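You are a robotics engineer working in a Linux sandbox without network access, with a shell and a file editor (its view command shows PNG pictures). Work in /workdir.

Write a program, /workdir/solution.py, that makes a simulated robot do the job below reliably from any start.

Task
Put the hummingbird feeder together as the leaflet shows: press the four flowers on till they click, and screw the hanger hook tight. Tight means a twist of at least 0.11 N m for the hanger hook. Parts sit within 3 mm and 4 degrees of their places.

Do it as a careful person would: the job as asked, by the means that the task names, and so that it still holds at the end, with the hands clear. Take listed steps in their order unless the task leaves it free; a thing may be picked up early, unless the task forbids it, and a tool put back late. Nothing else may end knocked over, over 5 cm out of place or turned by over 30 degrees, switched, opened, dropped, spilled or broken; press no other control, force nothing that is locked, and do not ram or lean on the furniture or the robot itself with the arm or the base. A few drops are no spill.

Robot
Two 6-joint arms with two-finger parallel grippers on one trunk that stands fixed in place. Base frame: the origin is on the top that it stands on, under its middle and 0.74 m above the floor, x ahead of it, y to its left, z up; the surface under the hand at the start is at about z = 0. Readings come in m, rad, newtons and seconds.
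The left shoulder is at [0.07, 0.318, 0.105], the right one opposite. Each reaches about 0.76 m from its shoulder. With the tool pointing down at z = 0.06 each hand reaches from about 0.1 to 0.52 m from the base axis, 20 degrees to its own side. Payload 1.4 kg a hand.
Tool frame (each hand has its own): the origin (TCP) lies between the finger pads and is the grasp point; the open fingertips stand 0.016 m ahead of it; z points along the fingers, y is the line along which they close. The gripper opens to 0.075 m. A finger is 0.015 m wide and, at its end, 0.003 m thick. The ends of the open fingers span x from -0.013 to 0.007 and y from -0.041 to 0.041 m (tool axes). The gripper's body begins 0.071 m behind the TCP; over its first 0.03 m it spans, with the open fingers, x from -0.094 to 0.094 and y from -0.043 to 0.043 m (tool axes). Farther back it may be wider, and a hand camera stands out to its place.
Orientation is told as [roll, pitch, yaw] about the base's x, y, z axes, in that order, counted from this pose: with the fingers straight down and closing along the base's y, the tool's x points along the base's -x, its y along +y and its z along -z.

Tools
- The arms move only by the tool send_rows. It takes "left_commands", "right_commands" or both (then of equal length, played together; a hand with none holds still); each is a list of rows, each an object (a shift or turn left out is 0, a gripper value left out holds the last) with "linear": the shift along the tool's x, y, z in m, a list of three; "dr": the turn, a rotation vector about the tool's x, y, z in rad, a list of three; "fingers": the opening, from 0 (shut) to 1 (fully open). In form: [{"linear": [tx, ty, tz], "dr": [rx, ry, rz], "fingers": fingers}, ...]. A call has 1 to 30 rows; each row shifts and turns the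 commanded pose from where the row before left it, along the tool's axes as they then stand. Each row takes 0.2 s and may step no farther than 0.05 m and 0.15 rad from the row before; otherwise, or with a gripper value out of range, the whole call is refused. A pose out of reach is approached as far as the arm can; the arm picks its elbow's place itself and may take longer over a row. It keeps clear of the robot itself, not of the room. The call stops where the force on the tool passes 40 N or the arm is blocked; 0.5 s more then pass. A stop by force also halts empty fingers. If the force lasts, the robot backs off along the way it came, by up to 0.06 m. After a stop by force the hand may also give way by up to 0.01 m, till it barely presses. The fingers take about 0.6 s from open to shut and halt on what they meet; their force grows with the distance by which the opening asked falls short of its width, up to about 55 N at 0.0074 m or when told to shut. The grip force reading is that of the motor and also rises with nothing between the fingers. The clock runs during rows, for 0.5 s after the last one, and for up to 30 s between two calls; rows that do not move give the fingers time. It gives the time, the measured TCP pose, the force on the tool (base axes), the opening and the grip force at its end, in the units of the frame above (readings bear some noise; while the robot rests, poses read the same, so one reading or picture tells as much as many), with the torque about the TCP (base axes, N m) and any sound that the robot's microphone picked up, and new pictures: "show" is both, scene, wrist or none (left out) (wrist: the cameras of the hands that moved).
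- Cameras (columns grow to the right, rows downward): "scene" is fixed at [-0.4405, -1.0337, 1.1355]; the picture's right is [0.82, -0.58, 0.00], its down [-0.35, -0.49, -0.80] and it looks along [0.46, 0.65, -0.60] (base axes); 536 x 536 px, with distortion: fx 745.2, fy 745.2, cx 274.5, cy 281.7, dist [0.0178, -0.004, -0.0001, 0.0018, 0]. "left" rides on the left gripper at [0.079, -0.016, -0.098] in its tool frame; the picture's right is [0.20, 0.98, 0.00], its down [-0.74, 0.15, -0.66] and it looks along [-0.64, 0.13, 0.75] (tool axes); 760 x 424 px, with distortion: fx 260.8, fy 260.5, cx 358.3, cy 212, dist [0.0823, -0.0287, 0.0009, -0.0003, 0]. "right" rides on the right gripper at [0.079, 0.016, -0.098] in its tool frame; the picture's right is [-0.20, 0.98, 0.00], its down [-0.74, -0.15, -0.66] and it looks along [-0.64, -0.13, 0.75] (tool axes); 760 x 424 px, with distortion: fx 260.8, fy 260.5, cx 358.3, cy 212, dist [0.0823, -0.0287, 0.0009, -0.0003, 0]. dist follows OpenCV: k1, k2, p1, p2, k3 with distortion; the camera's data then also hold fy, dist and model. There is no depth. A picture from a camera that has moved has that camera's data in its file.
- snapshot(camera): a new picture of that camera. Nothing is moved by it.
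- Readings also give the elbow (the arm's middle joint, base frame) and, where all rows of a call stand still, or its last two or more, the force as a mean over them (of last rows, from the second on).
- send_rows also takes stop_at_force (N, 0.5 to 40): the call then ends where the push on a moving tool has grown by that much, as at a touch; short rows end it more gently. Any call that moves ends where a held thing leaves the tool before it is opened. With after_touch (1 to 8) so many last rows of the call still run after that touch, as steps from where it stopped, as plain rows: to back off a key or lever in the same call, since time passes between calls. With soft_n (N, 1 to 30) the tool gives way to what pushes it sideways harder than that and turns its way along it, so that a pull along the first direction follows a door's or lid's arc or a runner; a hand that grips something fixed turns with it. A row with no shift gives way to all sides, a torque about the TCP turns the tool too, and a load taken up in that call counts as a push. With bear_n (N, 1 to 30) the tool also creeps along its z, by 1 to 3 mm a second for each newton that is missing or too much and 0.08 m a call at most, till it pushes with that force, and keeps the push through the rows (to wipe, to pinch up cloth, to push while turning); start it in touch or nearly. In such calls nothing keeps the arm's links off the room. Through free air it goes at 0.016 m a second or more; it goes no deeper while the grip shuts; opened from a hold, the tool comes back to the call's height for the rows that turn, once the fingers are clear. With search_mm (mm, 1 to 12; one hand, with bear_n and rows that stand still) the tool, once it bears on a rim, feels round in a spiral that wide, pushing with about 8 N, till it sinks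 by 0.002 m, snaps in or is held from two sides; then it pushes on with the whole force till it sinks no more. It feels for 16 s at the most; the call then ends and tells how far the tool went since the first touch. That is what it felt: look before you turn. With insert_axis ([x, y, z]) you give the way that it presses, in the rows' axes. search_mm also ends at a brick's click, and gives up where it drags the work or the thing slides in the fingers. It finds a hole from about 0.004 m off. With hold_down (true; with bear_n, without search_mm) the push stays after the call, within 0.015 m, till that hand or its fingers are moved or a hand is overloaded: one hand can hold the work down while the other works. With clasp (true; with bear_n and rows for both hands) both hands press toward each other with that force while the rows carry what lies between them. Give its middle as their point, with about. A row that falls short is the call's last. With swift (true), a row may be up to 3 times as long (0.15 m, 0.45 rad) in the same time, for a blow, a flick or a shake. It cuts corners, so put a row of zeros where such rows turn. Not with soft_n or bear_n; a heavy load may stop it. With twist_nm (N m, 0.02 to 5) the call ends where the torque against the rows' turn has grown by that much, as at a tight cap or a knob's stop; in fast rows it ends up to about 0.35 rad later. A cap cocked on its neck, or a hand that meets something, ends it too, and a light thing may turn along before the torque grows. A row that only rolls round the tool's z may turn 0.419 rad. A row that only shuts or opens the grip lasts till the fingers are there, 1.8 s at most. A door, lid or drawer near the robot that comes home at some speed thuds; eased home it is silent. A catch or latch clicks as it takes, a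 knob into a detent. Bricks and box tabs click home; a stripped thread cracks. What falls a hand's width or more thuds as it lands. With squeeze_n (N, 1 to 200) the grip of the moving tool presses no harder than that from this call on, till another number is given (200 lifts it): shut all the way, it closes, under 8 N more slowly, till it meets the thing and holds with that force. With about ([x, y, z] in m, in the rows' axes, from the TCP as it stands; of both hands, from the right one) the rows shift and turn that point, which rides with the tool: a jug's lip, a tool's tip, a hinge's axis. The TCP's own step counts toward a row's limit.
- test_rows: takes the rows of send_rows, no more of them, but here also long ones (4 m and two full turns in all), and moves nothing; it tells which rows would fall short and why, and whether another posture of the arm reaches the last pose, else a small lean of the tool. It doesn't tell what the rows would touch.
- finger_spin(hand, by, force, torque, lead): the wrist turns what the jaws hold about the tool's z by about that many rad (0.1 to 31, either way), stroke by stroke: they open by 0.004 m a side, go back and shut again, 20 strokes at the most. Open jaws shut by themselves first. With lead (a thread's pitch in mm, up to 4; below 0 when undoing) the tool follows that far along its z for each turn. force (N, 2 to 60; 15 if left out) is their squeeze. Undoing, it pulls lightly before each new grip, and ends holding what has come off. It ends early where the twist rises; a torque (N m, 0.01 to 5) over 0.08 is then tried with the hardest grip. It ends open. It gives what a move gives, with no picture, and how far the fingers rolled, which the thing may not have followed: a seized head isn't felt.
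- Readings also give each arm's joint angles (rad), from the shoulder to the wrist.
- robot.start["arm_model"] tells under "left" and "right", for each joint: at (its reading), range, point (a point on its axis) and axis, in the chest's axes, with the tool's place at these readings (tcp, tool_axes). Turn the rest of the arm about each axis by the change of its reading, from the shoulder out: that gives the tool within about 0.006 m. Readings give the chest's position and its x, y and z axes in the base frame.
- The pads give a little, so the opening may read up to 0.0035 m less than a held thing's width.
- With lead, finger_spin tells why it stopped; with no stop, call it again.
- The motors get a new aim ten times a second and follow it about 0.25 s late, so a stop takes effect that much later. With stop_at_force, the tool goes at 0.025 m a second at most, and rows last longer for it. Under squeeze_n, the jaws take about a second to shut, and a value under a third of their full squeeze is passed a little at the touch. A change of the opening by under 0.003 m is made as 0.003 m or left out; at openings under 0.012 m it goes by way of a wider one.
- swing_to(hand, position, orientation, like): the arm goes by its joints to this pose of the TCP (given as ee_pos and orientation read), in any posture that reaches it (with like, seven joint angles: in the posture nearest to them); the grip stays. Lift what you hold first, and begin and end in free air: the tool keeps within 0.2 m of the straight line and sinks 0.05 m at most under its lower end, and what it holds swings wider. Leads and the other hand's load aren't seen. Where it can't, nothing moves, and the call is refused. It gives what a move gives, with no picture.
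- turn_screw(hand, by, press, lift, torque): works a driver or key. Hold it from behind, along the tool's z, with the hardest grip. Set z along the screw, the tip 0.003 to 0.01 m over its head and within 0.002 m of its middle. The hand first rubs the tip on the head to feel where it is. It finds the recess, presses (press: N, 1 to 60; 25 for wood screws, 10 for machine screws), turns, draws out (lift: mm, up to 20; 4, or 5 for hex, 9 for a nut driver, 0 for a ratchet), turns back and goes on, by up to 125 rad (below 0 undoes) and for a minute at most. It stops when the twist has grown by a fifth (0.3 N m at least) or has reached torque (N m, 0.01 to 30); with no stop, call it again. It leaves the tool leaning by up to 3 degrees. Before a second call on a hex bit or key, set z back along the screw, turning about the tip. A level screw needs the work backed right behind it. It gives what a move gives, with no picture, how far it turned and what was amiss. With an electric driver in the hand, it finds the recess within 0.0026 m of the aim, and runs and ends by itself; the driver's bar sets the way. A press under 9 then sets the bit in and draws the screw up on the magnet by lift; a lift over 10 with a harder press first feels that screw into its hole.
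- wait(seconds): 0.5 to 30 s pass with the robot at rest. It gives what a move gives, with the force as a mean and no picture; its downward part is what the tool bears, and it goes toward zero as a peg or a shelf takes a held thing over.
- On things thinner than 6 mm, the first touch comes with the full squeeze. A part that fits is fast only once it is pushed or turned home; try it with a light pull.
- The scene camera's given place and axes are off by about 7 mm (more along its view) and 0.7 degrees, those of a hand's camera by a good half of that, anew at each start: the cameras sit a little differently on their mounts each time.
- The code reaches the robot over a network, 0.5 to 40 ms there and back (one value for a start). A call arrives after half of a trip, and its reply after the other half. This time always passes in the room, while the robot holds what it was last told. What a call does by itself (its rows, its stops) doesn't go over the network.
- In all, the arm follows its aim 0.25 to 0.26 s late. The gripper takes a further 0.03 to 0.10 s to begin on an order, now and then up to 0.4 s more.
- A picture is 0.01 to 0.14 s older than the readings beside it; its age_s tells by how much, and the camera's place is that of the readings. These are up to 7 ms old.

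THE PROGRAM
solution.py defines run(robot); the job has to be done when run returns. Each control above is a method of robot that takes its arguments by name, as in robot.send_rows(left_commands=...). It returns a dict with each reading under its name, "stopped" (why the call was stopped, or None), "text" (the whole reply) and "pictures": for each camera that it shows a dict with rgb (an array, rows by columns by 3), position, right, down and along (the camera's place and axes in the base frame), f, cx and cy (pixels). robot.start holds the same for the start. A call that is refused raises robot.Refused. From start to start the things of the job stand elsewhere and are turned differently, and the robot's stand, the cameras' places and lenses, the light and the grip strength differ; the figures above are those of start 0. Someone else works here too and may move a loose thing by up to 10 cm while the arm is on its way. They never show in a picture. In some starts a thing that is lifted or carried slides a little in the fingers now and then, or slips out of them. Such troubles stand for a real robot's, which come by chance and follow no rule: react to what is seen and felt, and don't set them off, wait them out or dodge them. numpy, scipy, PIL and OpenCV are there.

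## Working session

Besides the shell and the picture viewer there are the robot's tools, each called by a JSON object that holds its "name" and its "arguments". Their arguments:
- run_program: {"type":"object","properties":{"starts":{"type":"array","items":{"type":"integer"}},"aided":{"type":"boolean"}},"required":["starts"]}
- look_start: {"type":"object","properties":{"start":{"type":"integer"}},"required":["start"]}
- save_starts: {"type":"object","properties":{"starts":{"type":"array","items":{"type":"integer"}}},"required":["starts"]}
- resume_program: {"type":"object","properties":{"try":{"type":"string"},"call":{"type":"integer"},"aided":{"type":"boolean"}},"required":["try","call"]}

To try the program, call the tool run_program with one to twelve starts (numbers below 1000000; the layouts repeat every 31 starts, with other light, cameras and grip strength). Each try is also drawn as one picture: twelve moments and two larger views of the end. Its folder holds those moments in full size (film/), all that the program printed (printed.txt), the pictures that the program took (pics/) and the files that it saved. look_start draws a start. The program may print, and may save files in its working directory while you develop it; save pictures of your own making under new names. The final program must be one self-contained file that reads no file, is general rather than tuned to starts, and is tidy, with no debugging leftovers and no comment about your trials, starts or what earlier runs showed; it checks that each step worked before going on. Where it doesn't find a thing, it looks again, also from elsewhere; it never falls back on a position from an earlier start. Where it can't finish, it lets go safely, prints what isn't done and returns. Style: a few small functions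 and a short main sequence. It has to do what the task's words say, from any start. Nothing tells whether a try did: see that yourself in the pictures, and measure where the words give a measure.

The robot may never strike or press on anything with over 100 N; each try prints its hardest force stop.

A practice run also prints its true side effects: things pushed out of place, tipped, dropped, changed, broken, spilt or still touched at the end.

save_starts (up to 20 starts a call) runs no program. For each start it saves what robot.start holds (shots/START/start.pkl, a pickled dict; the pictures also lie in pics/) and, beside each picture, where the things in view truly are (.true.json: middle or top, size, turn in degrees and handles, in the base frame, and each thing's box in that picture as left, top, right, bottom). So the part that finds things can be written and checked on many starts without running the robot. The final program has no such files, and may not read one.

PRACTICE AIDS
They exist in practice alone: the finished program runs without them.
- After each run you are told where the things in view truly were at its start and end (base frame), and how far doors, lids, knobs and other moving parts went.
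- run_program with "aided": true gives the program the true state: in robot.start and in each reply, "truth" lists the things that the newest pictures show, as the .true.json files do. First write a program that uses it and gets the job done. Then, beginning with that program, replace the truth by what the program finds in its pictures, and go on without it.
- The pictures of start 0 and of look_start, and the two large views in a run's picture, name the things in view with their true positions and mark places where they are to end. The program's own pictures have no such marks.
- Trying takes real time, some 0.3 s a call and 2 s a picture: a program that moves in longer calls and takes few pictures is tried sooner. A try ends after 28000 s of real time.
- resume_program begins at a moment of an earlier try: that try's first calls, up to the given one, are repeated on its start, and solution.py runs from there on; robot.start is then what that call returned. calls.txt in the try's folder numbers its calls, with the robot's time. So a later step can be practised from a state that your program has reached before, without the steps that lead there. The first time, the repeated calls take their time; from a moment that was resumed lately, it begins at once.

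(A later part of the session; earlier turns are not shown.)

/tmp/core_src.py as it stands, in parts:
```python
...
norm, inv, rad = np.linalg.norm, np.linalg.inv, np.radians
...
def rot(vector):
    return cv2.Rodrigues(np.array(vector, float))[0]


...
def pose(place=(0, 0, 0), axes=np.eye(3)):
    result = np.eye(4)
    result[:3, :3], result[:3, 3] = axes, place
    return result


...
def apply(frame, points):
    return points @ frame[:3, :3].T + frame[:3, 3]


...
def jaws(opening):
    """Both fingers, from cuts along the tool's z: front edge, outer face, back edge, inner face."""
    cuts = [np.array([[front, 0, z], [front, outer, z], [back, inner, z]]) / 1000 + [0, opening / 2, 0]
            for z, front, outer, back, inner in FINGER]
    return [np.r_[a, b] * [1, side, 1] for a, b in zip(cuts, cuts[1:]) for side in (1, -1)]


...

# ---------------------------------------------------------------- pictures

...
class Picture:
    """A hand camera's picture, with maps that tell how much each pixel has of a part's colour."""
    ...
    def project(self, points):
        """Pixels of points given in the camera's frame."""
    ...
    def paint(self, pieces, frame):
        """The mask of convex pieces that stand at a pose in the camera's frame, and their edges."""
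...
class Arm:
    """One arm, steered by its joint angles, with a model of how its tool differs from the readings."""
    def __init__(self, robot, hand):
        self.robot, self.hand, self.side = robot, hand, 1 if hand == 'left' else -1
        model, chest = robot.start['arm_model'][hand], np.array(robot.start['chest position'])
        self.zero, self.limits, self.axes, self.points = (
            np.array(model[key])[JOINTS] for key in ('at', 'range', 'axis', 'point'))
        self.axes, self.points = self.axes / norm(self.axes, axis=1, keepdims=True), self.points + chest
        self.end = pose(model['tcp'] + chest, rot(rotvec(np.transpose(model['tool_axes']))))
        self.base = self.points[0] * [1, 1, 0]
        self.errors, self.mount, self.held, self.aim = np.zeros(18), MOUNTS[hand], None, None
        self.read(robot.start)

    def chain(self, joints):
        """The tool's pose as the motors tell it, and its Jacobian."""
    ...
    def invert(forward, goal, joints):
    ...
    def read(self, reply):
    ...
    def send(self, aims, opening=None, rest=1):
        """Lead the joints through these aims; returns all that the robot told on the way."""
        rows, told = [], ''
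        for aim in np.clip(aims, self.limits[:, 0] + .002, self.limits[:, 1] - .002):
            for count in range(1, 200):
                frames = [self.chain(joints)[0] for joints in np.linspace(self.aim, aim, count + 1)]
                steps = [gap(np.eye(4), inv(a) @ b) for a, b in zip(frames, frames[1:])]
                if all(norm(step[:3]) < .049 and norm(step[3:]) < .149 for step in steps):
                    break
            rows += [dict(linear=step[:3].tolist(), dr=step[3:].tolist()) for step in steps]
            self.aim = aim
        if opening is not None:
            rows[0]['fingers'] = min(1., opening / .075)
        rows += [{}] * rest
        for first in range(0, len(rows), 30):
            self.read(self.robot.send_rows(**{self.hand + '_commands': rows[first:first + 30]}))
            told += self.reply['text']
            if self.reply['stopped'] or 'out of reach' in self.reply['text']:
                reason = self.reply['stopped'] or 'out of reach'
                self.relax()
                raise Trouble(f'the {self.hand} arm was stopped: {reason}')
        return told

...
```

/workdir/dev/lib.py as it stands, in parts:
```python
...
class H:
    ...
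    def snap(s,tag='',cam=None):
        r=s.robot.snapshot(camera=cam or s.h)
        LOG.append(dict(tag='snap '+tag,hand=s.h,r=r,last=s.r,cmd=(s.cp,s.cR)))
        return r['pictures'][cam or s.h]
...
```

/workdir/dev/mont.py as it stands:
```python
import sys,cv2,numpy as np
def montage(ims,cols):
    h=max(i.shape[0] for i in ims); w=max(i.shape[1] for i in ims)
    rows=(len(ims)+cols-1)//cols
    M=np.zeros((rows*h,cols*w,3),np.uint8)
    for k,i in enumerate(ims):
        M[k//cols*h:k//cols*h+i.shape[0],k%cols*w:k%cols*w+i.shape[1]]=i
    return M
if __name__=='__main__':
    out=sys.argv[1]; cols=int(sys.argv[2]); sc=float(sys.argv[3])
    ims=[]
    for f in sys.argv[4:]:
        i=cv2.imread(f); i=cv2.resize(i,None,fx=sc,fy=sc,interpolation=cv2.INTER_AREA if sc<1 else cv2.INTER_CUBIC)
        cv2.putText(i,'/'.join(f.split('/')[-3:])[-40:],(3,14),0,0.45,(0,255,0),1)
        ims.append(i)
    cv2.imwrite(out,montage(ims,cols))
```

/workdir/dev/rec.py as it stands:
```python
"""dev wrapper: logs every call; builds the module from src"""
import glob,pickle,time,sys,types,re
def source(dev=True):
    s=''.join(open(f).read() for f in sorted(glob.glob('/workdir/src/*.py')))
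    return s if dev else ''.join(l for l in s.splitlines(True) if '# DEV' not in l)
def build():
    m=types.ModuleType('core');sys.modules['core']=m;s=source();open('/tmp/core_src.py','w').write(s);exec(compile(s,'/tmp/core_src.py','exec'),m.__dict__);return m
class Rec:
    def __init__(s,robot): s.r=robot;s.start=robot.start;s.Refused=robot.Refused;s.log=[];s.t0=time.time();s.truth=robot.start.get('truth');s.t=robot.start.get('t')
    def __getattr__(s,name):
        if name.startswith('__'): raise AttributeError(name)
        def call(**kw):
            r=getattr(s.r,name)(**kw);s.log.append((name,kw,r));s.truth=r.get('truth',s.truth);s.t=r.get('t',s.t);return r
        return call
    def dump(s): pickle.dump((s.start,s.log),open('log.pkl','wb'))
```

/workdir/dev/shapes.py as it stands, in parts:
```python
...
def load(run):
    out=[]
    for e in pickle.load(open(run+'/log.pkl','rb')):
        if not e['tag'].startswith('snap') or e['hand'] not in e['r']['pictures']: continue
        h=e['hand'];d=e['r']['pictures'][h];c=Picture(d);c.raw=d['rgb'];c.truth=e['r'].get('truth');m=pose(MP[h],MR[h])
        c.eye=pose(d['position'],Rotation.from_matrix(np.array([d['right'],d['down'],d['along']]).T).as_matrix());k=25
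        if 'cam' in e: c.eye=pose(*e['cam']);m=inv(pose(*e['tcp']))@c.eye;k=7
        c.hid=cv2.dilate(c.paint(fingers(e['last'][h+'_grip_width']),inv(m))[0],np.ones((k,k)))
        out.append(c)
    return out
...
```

View /workdir/dev/a.png

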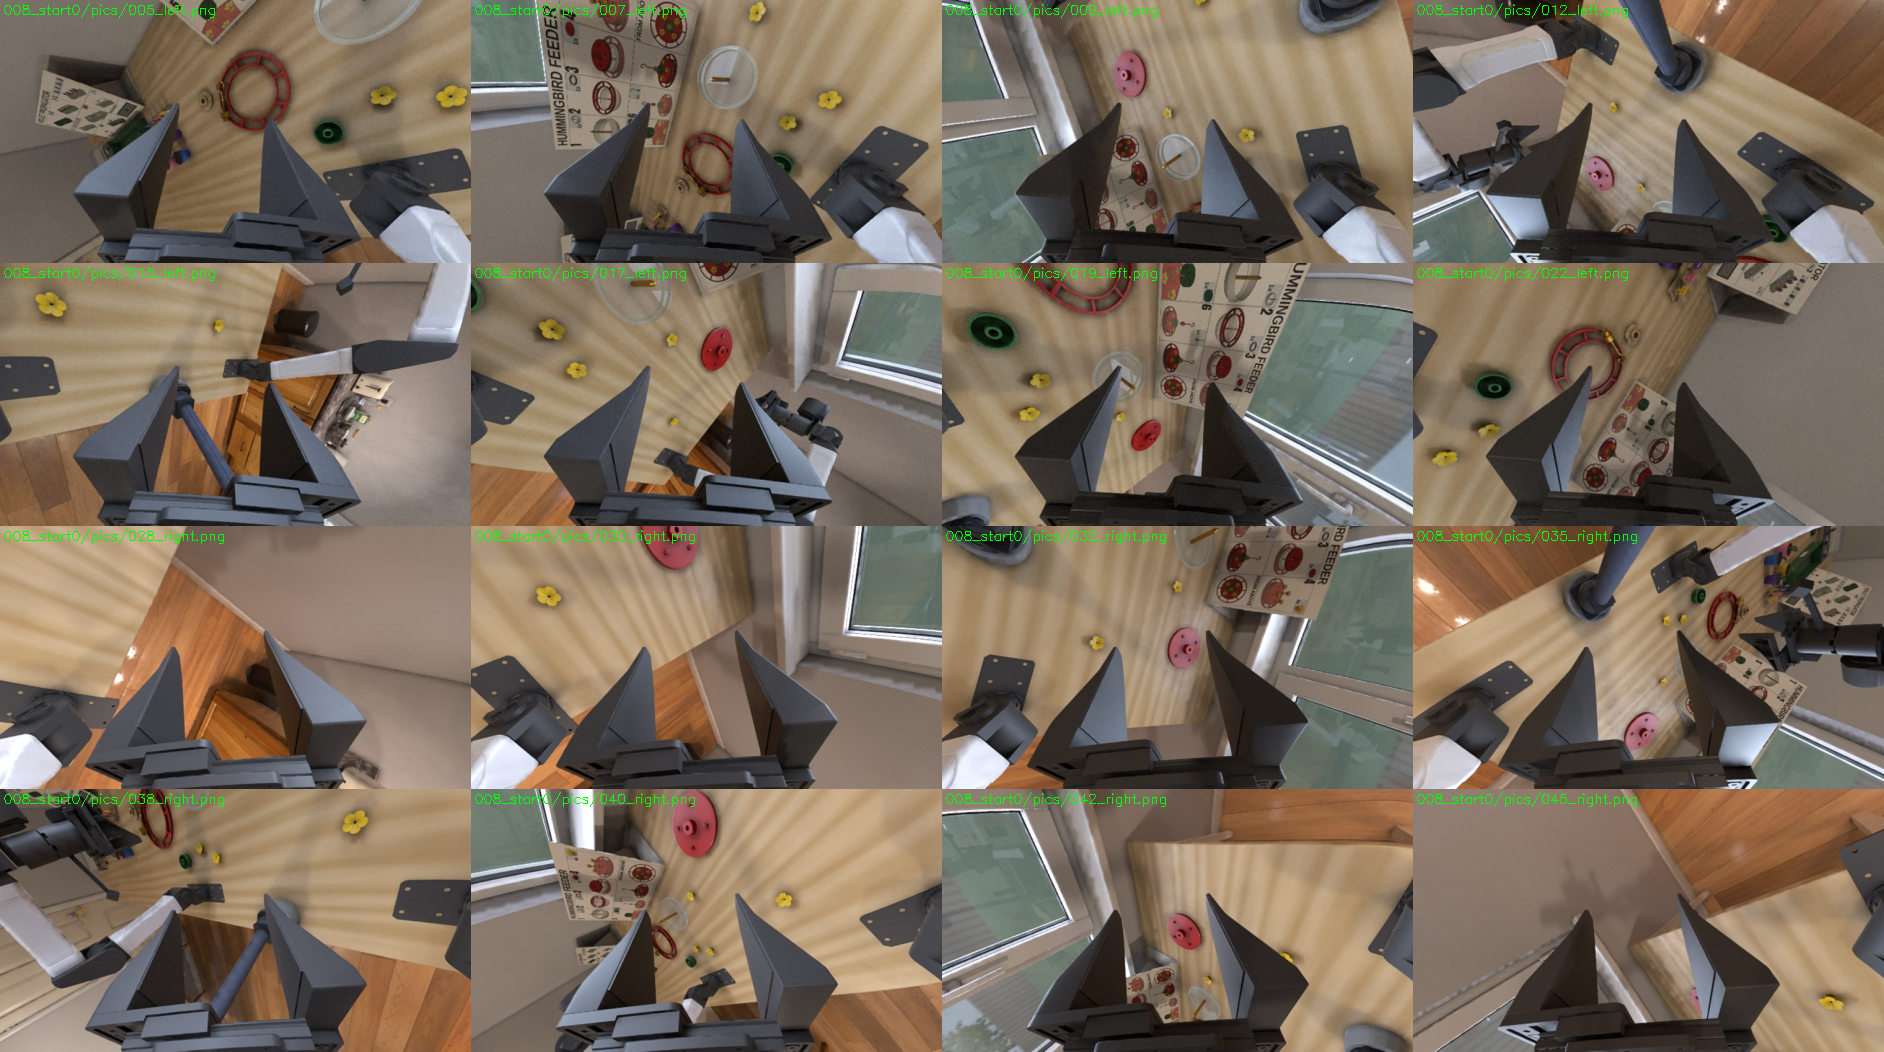

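View /workdir/dev/b.png

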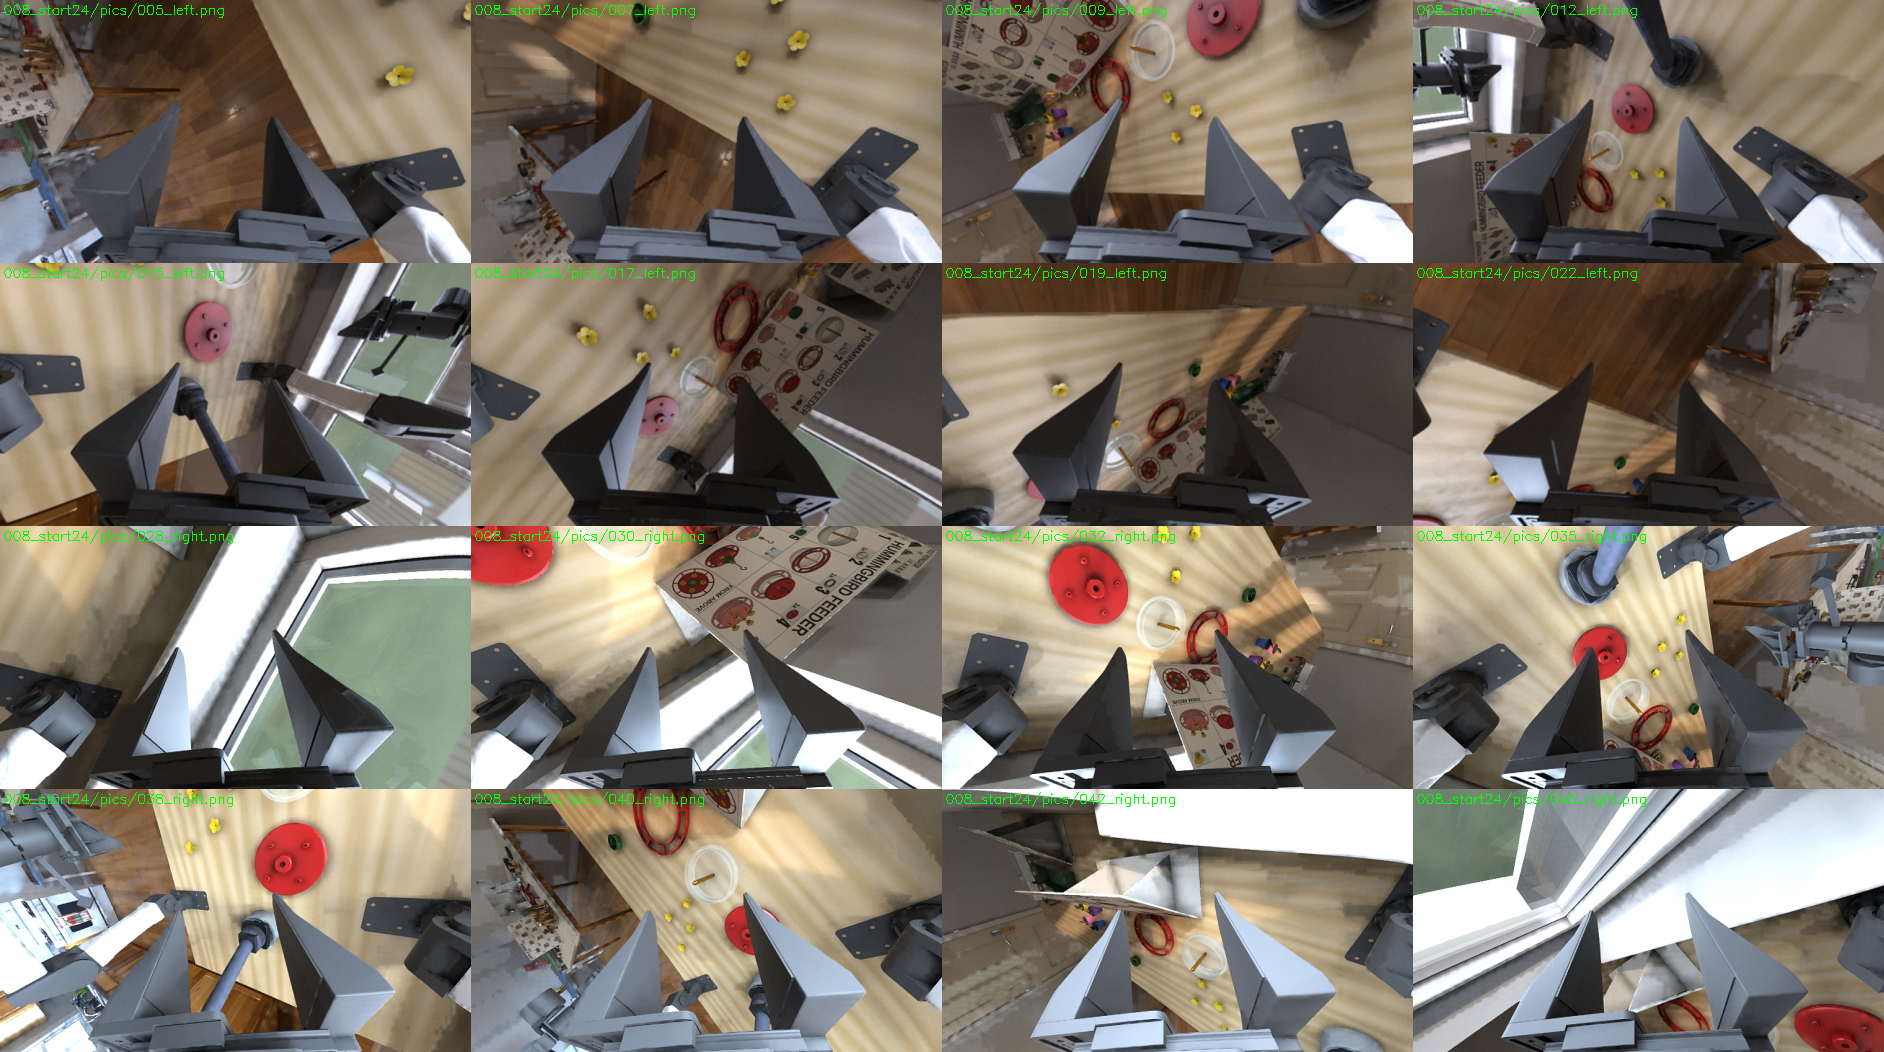

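```bash
cd /workdir && cat > dev/off.py <<'E'
"""offline replay of survey logs"""
import sys,pickle,time;sys.path.insert(0,'/workdir/dev')
import rec
C=rec.build();from core import *
from mont import montage
np.set_printoptions(precision=4,suppress=True,linewidth=200)
def campose(d): return pose(d['position'],Rotation.from_matrix(np.array([d['right'],d['down'],d['along']]).T).as_matrix())
class Fake:
    def __init__(s,st): s.start=st
def load(run):
    st,log=pickle.load(open(run+'/log.pkl','rb'));R=Fake(st);arms={h:Arm(R,h) for h in('left','right')};shots=[];truth=list(st.get('truth',[]))
    nom={h:inv(a.chain(a.joints)[0])@campose(st['pictures'][h]) for h,a in arms.items()}
    aimT={h:a.chain(a.joints)[0] for h,a in arms.items()}
    for m,kw,r in log:
        if m=='send_rows':
            for h,a in arms.items():
                for row in kw.get(h+'_commands',[]):
                    aimT[h]=aimT[h]@pose(row.get('linear',(0,0,0)),rot(row.get('dr',(0,0,0))));a.aim=a.invert(a.chain,aimT[h],a.aim)
                a.read(r)
        if m=='snapshot':
            h=kw['camera'];a=arms[h];d=r['pictures'][h];q=a.invert(a.chain,campose(d)@inv(nom[h]),a.joints)
            shots.append((a,d,q,a.aim.copy(),q-a.joints))
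            for t in r.get('truth',[]):
                if not any(u['name']==t['name'] and norm(np.subtract(u['centre'],t['centre']))<.01 for u in truth): truth.append(t)
    return arms,shots,truth
def draw(c,W=470,Hh=330):
    R=c.dev_rows;uv=R[:,6:];b=np.array([*np.maximum(uv.min(0)-8,0),*(uv.max(0)+8)]).astype(int)
    im=np.clip(c.rgb[b[1]:b[3],b[0]:b[2],::-1],0,255).astype(np.uint8);k=min(W/im.shape[1],Hh/im.shape[0]);im=cv2.resize(im,None,fx=k,fy=k,interpolation=cv2.INTER_CUBIC)
    for q,o in zip(uv,R[:,5]): cv2.circle(im,tuple(np.round((q-b[:2])*k+(k-1)/2).astype(int)),1,(0,255,0) if abs(o)<1 else (255,0,0),-1)
    return im
if __name__=='__main__':
    arms,shots,truth=load(sys.argv[1])
    for a,d,q,aim,dq in shots: print(a.hand,(dq*1e3).round(1),((aim-q)*1e3).round(0),d['age_s'])
    for t in truth: print(t)
E
python dev/off.py runs/008_start24
```

```text
left [ 5.6 -4.9  3.1 -1.7  6.3  5.3] [ -8.  -6. -19. -24. -19.  16.] 0.104
left [ 2.2 -2.6  1.2  0.4  3.8  0.2] [ 12.  11. -11. -15.  -1.  -7.] 0.113
left [ 4.9 -1.5  0.9 -0.7  6.   2.7] [  7.  -6. -17.  24. -13. -13.] 0.089
left [ 3.4 -1.   0.9 -0.2  3.4  2.1] [ 1.  9. -2. 20.  8.  6.] 0.087
left [ 2.4  1.5 -0.4  1.1  1.6  0.6] [ 18. -15.  15.  -3.  24.  -6.] 0.083
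left [ 4.8  1.9 -1.   2.4  4.2  2.8] [ -6.  10. -24. -24.  10.  12.] 0.102
left [ 3.1 -0.   0.   1.1  3.1  1.5] [-22. -13. -10.  12. -13.  -0.] 0.1
left [ 4.1  0.7 -0.4  2.3  3.6  2.1] [-2. 11. 10. 25. 15. 10.] 0.099
right [ 5.6 -4.4  2.1  3.9  2.   4.4] [ -3.  -6. -20. -30. -12.  23.] 0.108
right [ 6.6 -5.4  6.3 -0.8  2.8  4.8] [ 13.  12. -24. -19.   6. -12.] 0.083
right [ 3.4 -2.1  4.4 -1.1  0.8  2.1] [ 14.  -7. -21.  20.  -9.  -7.] 0.092
right [-2.3 -1.2  3.5 -0.7 -3.4 -2.1] [20.  5. -8. -4. 13. -3.] 0.077
right [ 0.   4.7 -5.4 -0.5 -2.3 -0.7] [  5. -14.  19.  15.  19. -23.] 0.096
right [ 6.1  4.3 -4.9  0.6  1.3  5.2] [ -5.   7. -21. -23.   4.  13.] 0.105
right [ 9.1  3.7 -5.7  2.9  4.1  6.7] [  3.  -9. -20.   2.  27.  24.] 0.08
right [ 7.4  1.5 -3.3  2.7  2.3  6. ] [-10.   1. -22.  31.   8.   9.] 0.089
{'name': 'nectar dish', 'centre': [0.345, -0.071, 0.048], 'size': [0.145, 0.145, 0.096], 'yaw': -91.0, 'tilt': 0, 'foot_top_z': [0.0, 0.096]}
{'name': 'perch ring', 'centre': [0.565, -0.049, 0.006], 'size': [0.196, 0.196, 0.011], 'yaw': -176.0, 'tilt': 0, 'foot_top_z': [0.0, 0.011]}
{'name': 'feeder cover', 'centre': [0.167, -0.059, 0.015], 'size': [0.144, 0.144, 0.029], 'yaw': 173.0, 'tilt': 0, 'foot_top_z': [0.0, 0.029]}
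{'name': 'ant moat', 'centre': [0.675, 0.158, 0.013], 'size': [0.051, 0.051, 0.026], 'yaw': 139.0, 'tilt': 0, 'foot_top_z': [0.0, 0.026]}
{'name': 'feeder flower', 'centre': [0.35, 0.17, 0.008], 'size': [0.03, 0.03, 0.016], 'yaw': -47.0, 'tilt': 0, 'foot_top_z': [0.0, 0.016]}
{'name': 'feeder flower', 'centre': [0.23, 0.217, 0.008], 'size': [0.03, 0.03, 0.016], 'yaw': -68.0, 'tilt': 0, 'foot_top_z': [0.0, 0.016]}
{'name': 'feeder flower', 'centre': [0.269, 0.114, 0.008], 'size': [0.03, 0.03, 0.016], 'yaw': 175.0, 'tilt': 0, 'foot_top_z': [0.0, 0.016]}
{'name': 'feeder flower', 'centre': [0.339, 0.055, 0.008], 'size': [0.03, 0.03, 0.016], 'yaw': 30.0, 'tilt': 0, 'foot_top_z': [0.0, 0.016]}
{'name': 'hanger hook', 'centre': [0.762, -0.139, 0.012], 'size': [0.031, 0.025, 0.117], 'yaw': -169.0, 'tilt': 90, 'foot_top_z': [-0.003, 0.028]}
{'name': 'feeder leaflet', 'centre': [0.589, -0.238, 0.146], 'size': [0.42, 0.193, 0.265], 'yaw': -168.0, 'tilt': 4, 'foot_top_z': [0.0, 0.291]}
{'name': 'side window handle', 'centre': [0.006, -0.479, 0.537], 'handles': [[0.006, -0.471, 0.498]], 'moves': 'turns', 'axis': [0.0, 1.0, 0.0], 'pivot': [0.006, -0.513, 0.578], 'now': 0.0, 'shut_open': [0.0, 90.0]}
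```

```bash
cd /workdir && cat > dev/h1.py <<'E'
from off import *
ims=[]
for s in (0,7,12,17,24,30):
    arms,shots,truth=load(f'runs/008_start{s}');t=[t for t in truth if t['name']=='hanger hook'][0];print(s,t);c=[]
    for a,d,q,aim,dq in shots:
        P=Picture(d);X=apply(inv(campose(d)),np.array(t['centre']));u=P.project(X)
        hid=P.paint(jaws(.075)+[PALM],inv(a.mount))[0]
        if X[2]>0 and 30<u[0]<730 and 30<u[1]<400 and not hid[int(u[1]),int(u[0])]: c.append((norm(X),u,P,d))
    c.sort(key=lambda e:e[0])
    for k in range(3):
        if k>=len(c): ims+=[np.zeros((10,10,3),np.uint8)]*2;continue
        r,u,P,d=c[k];b=np.clip(u-55,0,[650,314]).astype(int);sl=np.s_[b[1]:b[1]+110,b[0]:b[0]+110]
        im=cv2.resize(d['rgb'][sl][...,::-1],None,fx=2.8,fy=2.8,interpolation=cv2.INTER_CUBIC);cv2.putText(im,f'{s} {r:.2f}',(3,14),0,.5,(0,255,0));ims.append(im)
        log=np.log(cv2.GaussianBlur(d['rgb'].astype(np.float32),(0,0),.7)+12);m=(log[...,1]-log[...,2])[sl]
        ims.append(cv2.cvtColor(cv2.resize(np.clip(m*255/.9,0,255).astype(np.uint8),None,fx=2.8,fy=2.8,interpolation=cv2.INTER_CUBIC),cv2.COLOR_GRAY2BGR))
cv2.imwrite('dev/a.png',montage(ims,6))
E
python dev/h1.py
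```

```text
0 {'name': 'hanger hook', 'centre': [0.359, 0.55, 0.019], 'size': [0.031, 0.025, 0.117], 'yaw': 76.0, 'tilt': 96, 'foot_top_z': [0.0, 0.037]}
7 {'name': 'hanger hook', 'centre': [0.469, 0.21, 0.014], 'size': [0.031, 0.025, 0.117], 'yaw': 48.0, 'tilt': 88, 'foot_top_z': [-0.005, 0.033]}
12 {'name': 'hanger hook', 'centre': [0.723, 0.411, 0.012], 'size': [0.031, 0.025, 0.117], 'yaw': -30.0, 'tilt': 90, 'foot_top_z': [-0.008, 0.033]}
17 {'name': 'hanger hook', 'centre': [0.211, -0.12, 0.009], 'size': [0.031, 0.025, 0.117], 'yaw': -109.0, 'tilt': 96, 'foot_top_z': [-0.012, 0.03]}
24 {'name': 'hanger hook', 'centre': [0.762, -0.139, 0.012], 'size': [0.031, 0.025, 0.117], 'yaw': -169.0, 'tilt': 90, 'foot_top_z': [-0.003, 0.028]}
30 {'name': 'hanger hook', 'centre': [0.428, 0.686, 0.011], 'size': [0.031, 0.025, 0.117], 'yaw': -73.0, 'tilt': 92, 'foot_top_z': [-0.011, 0.032]}
```

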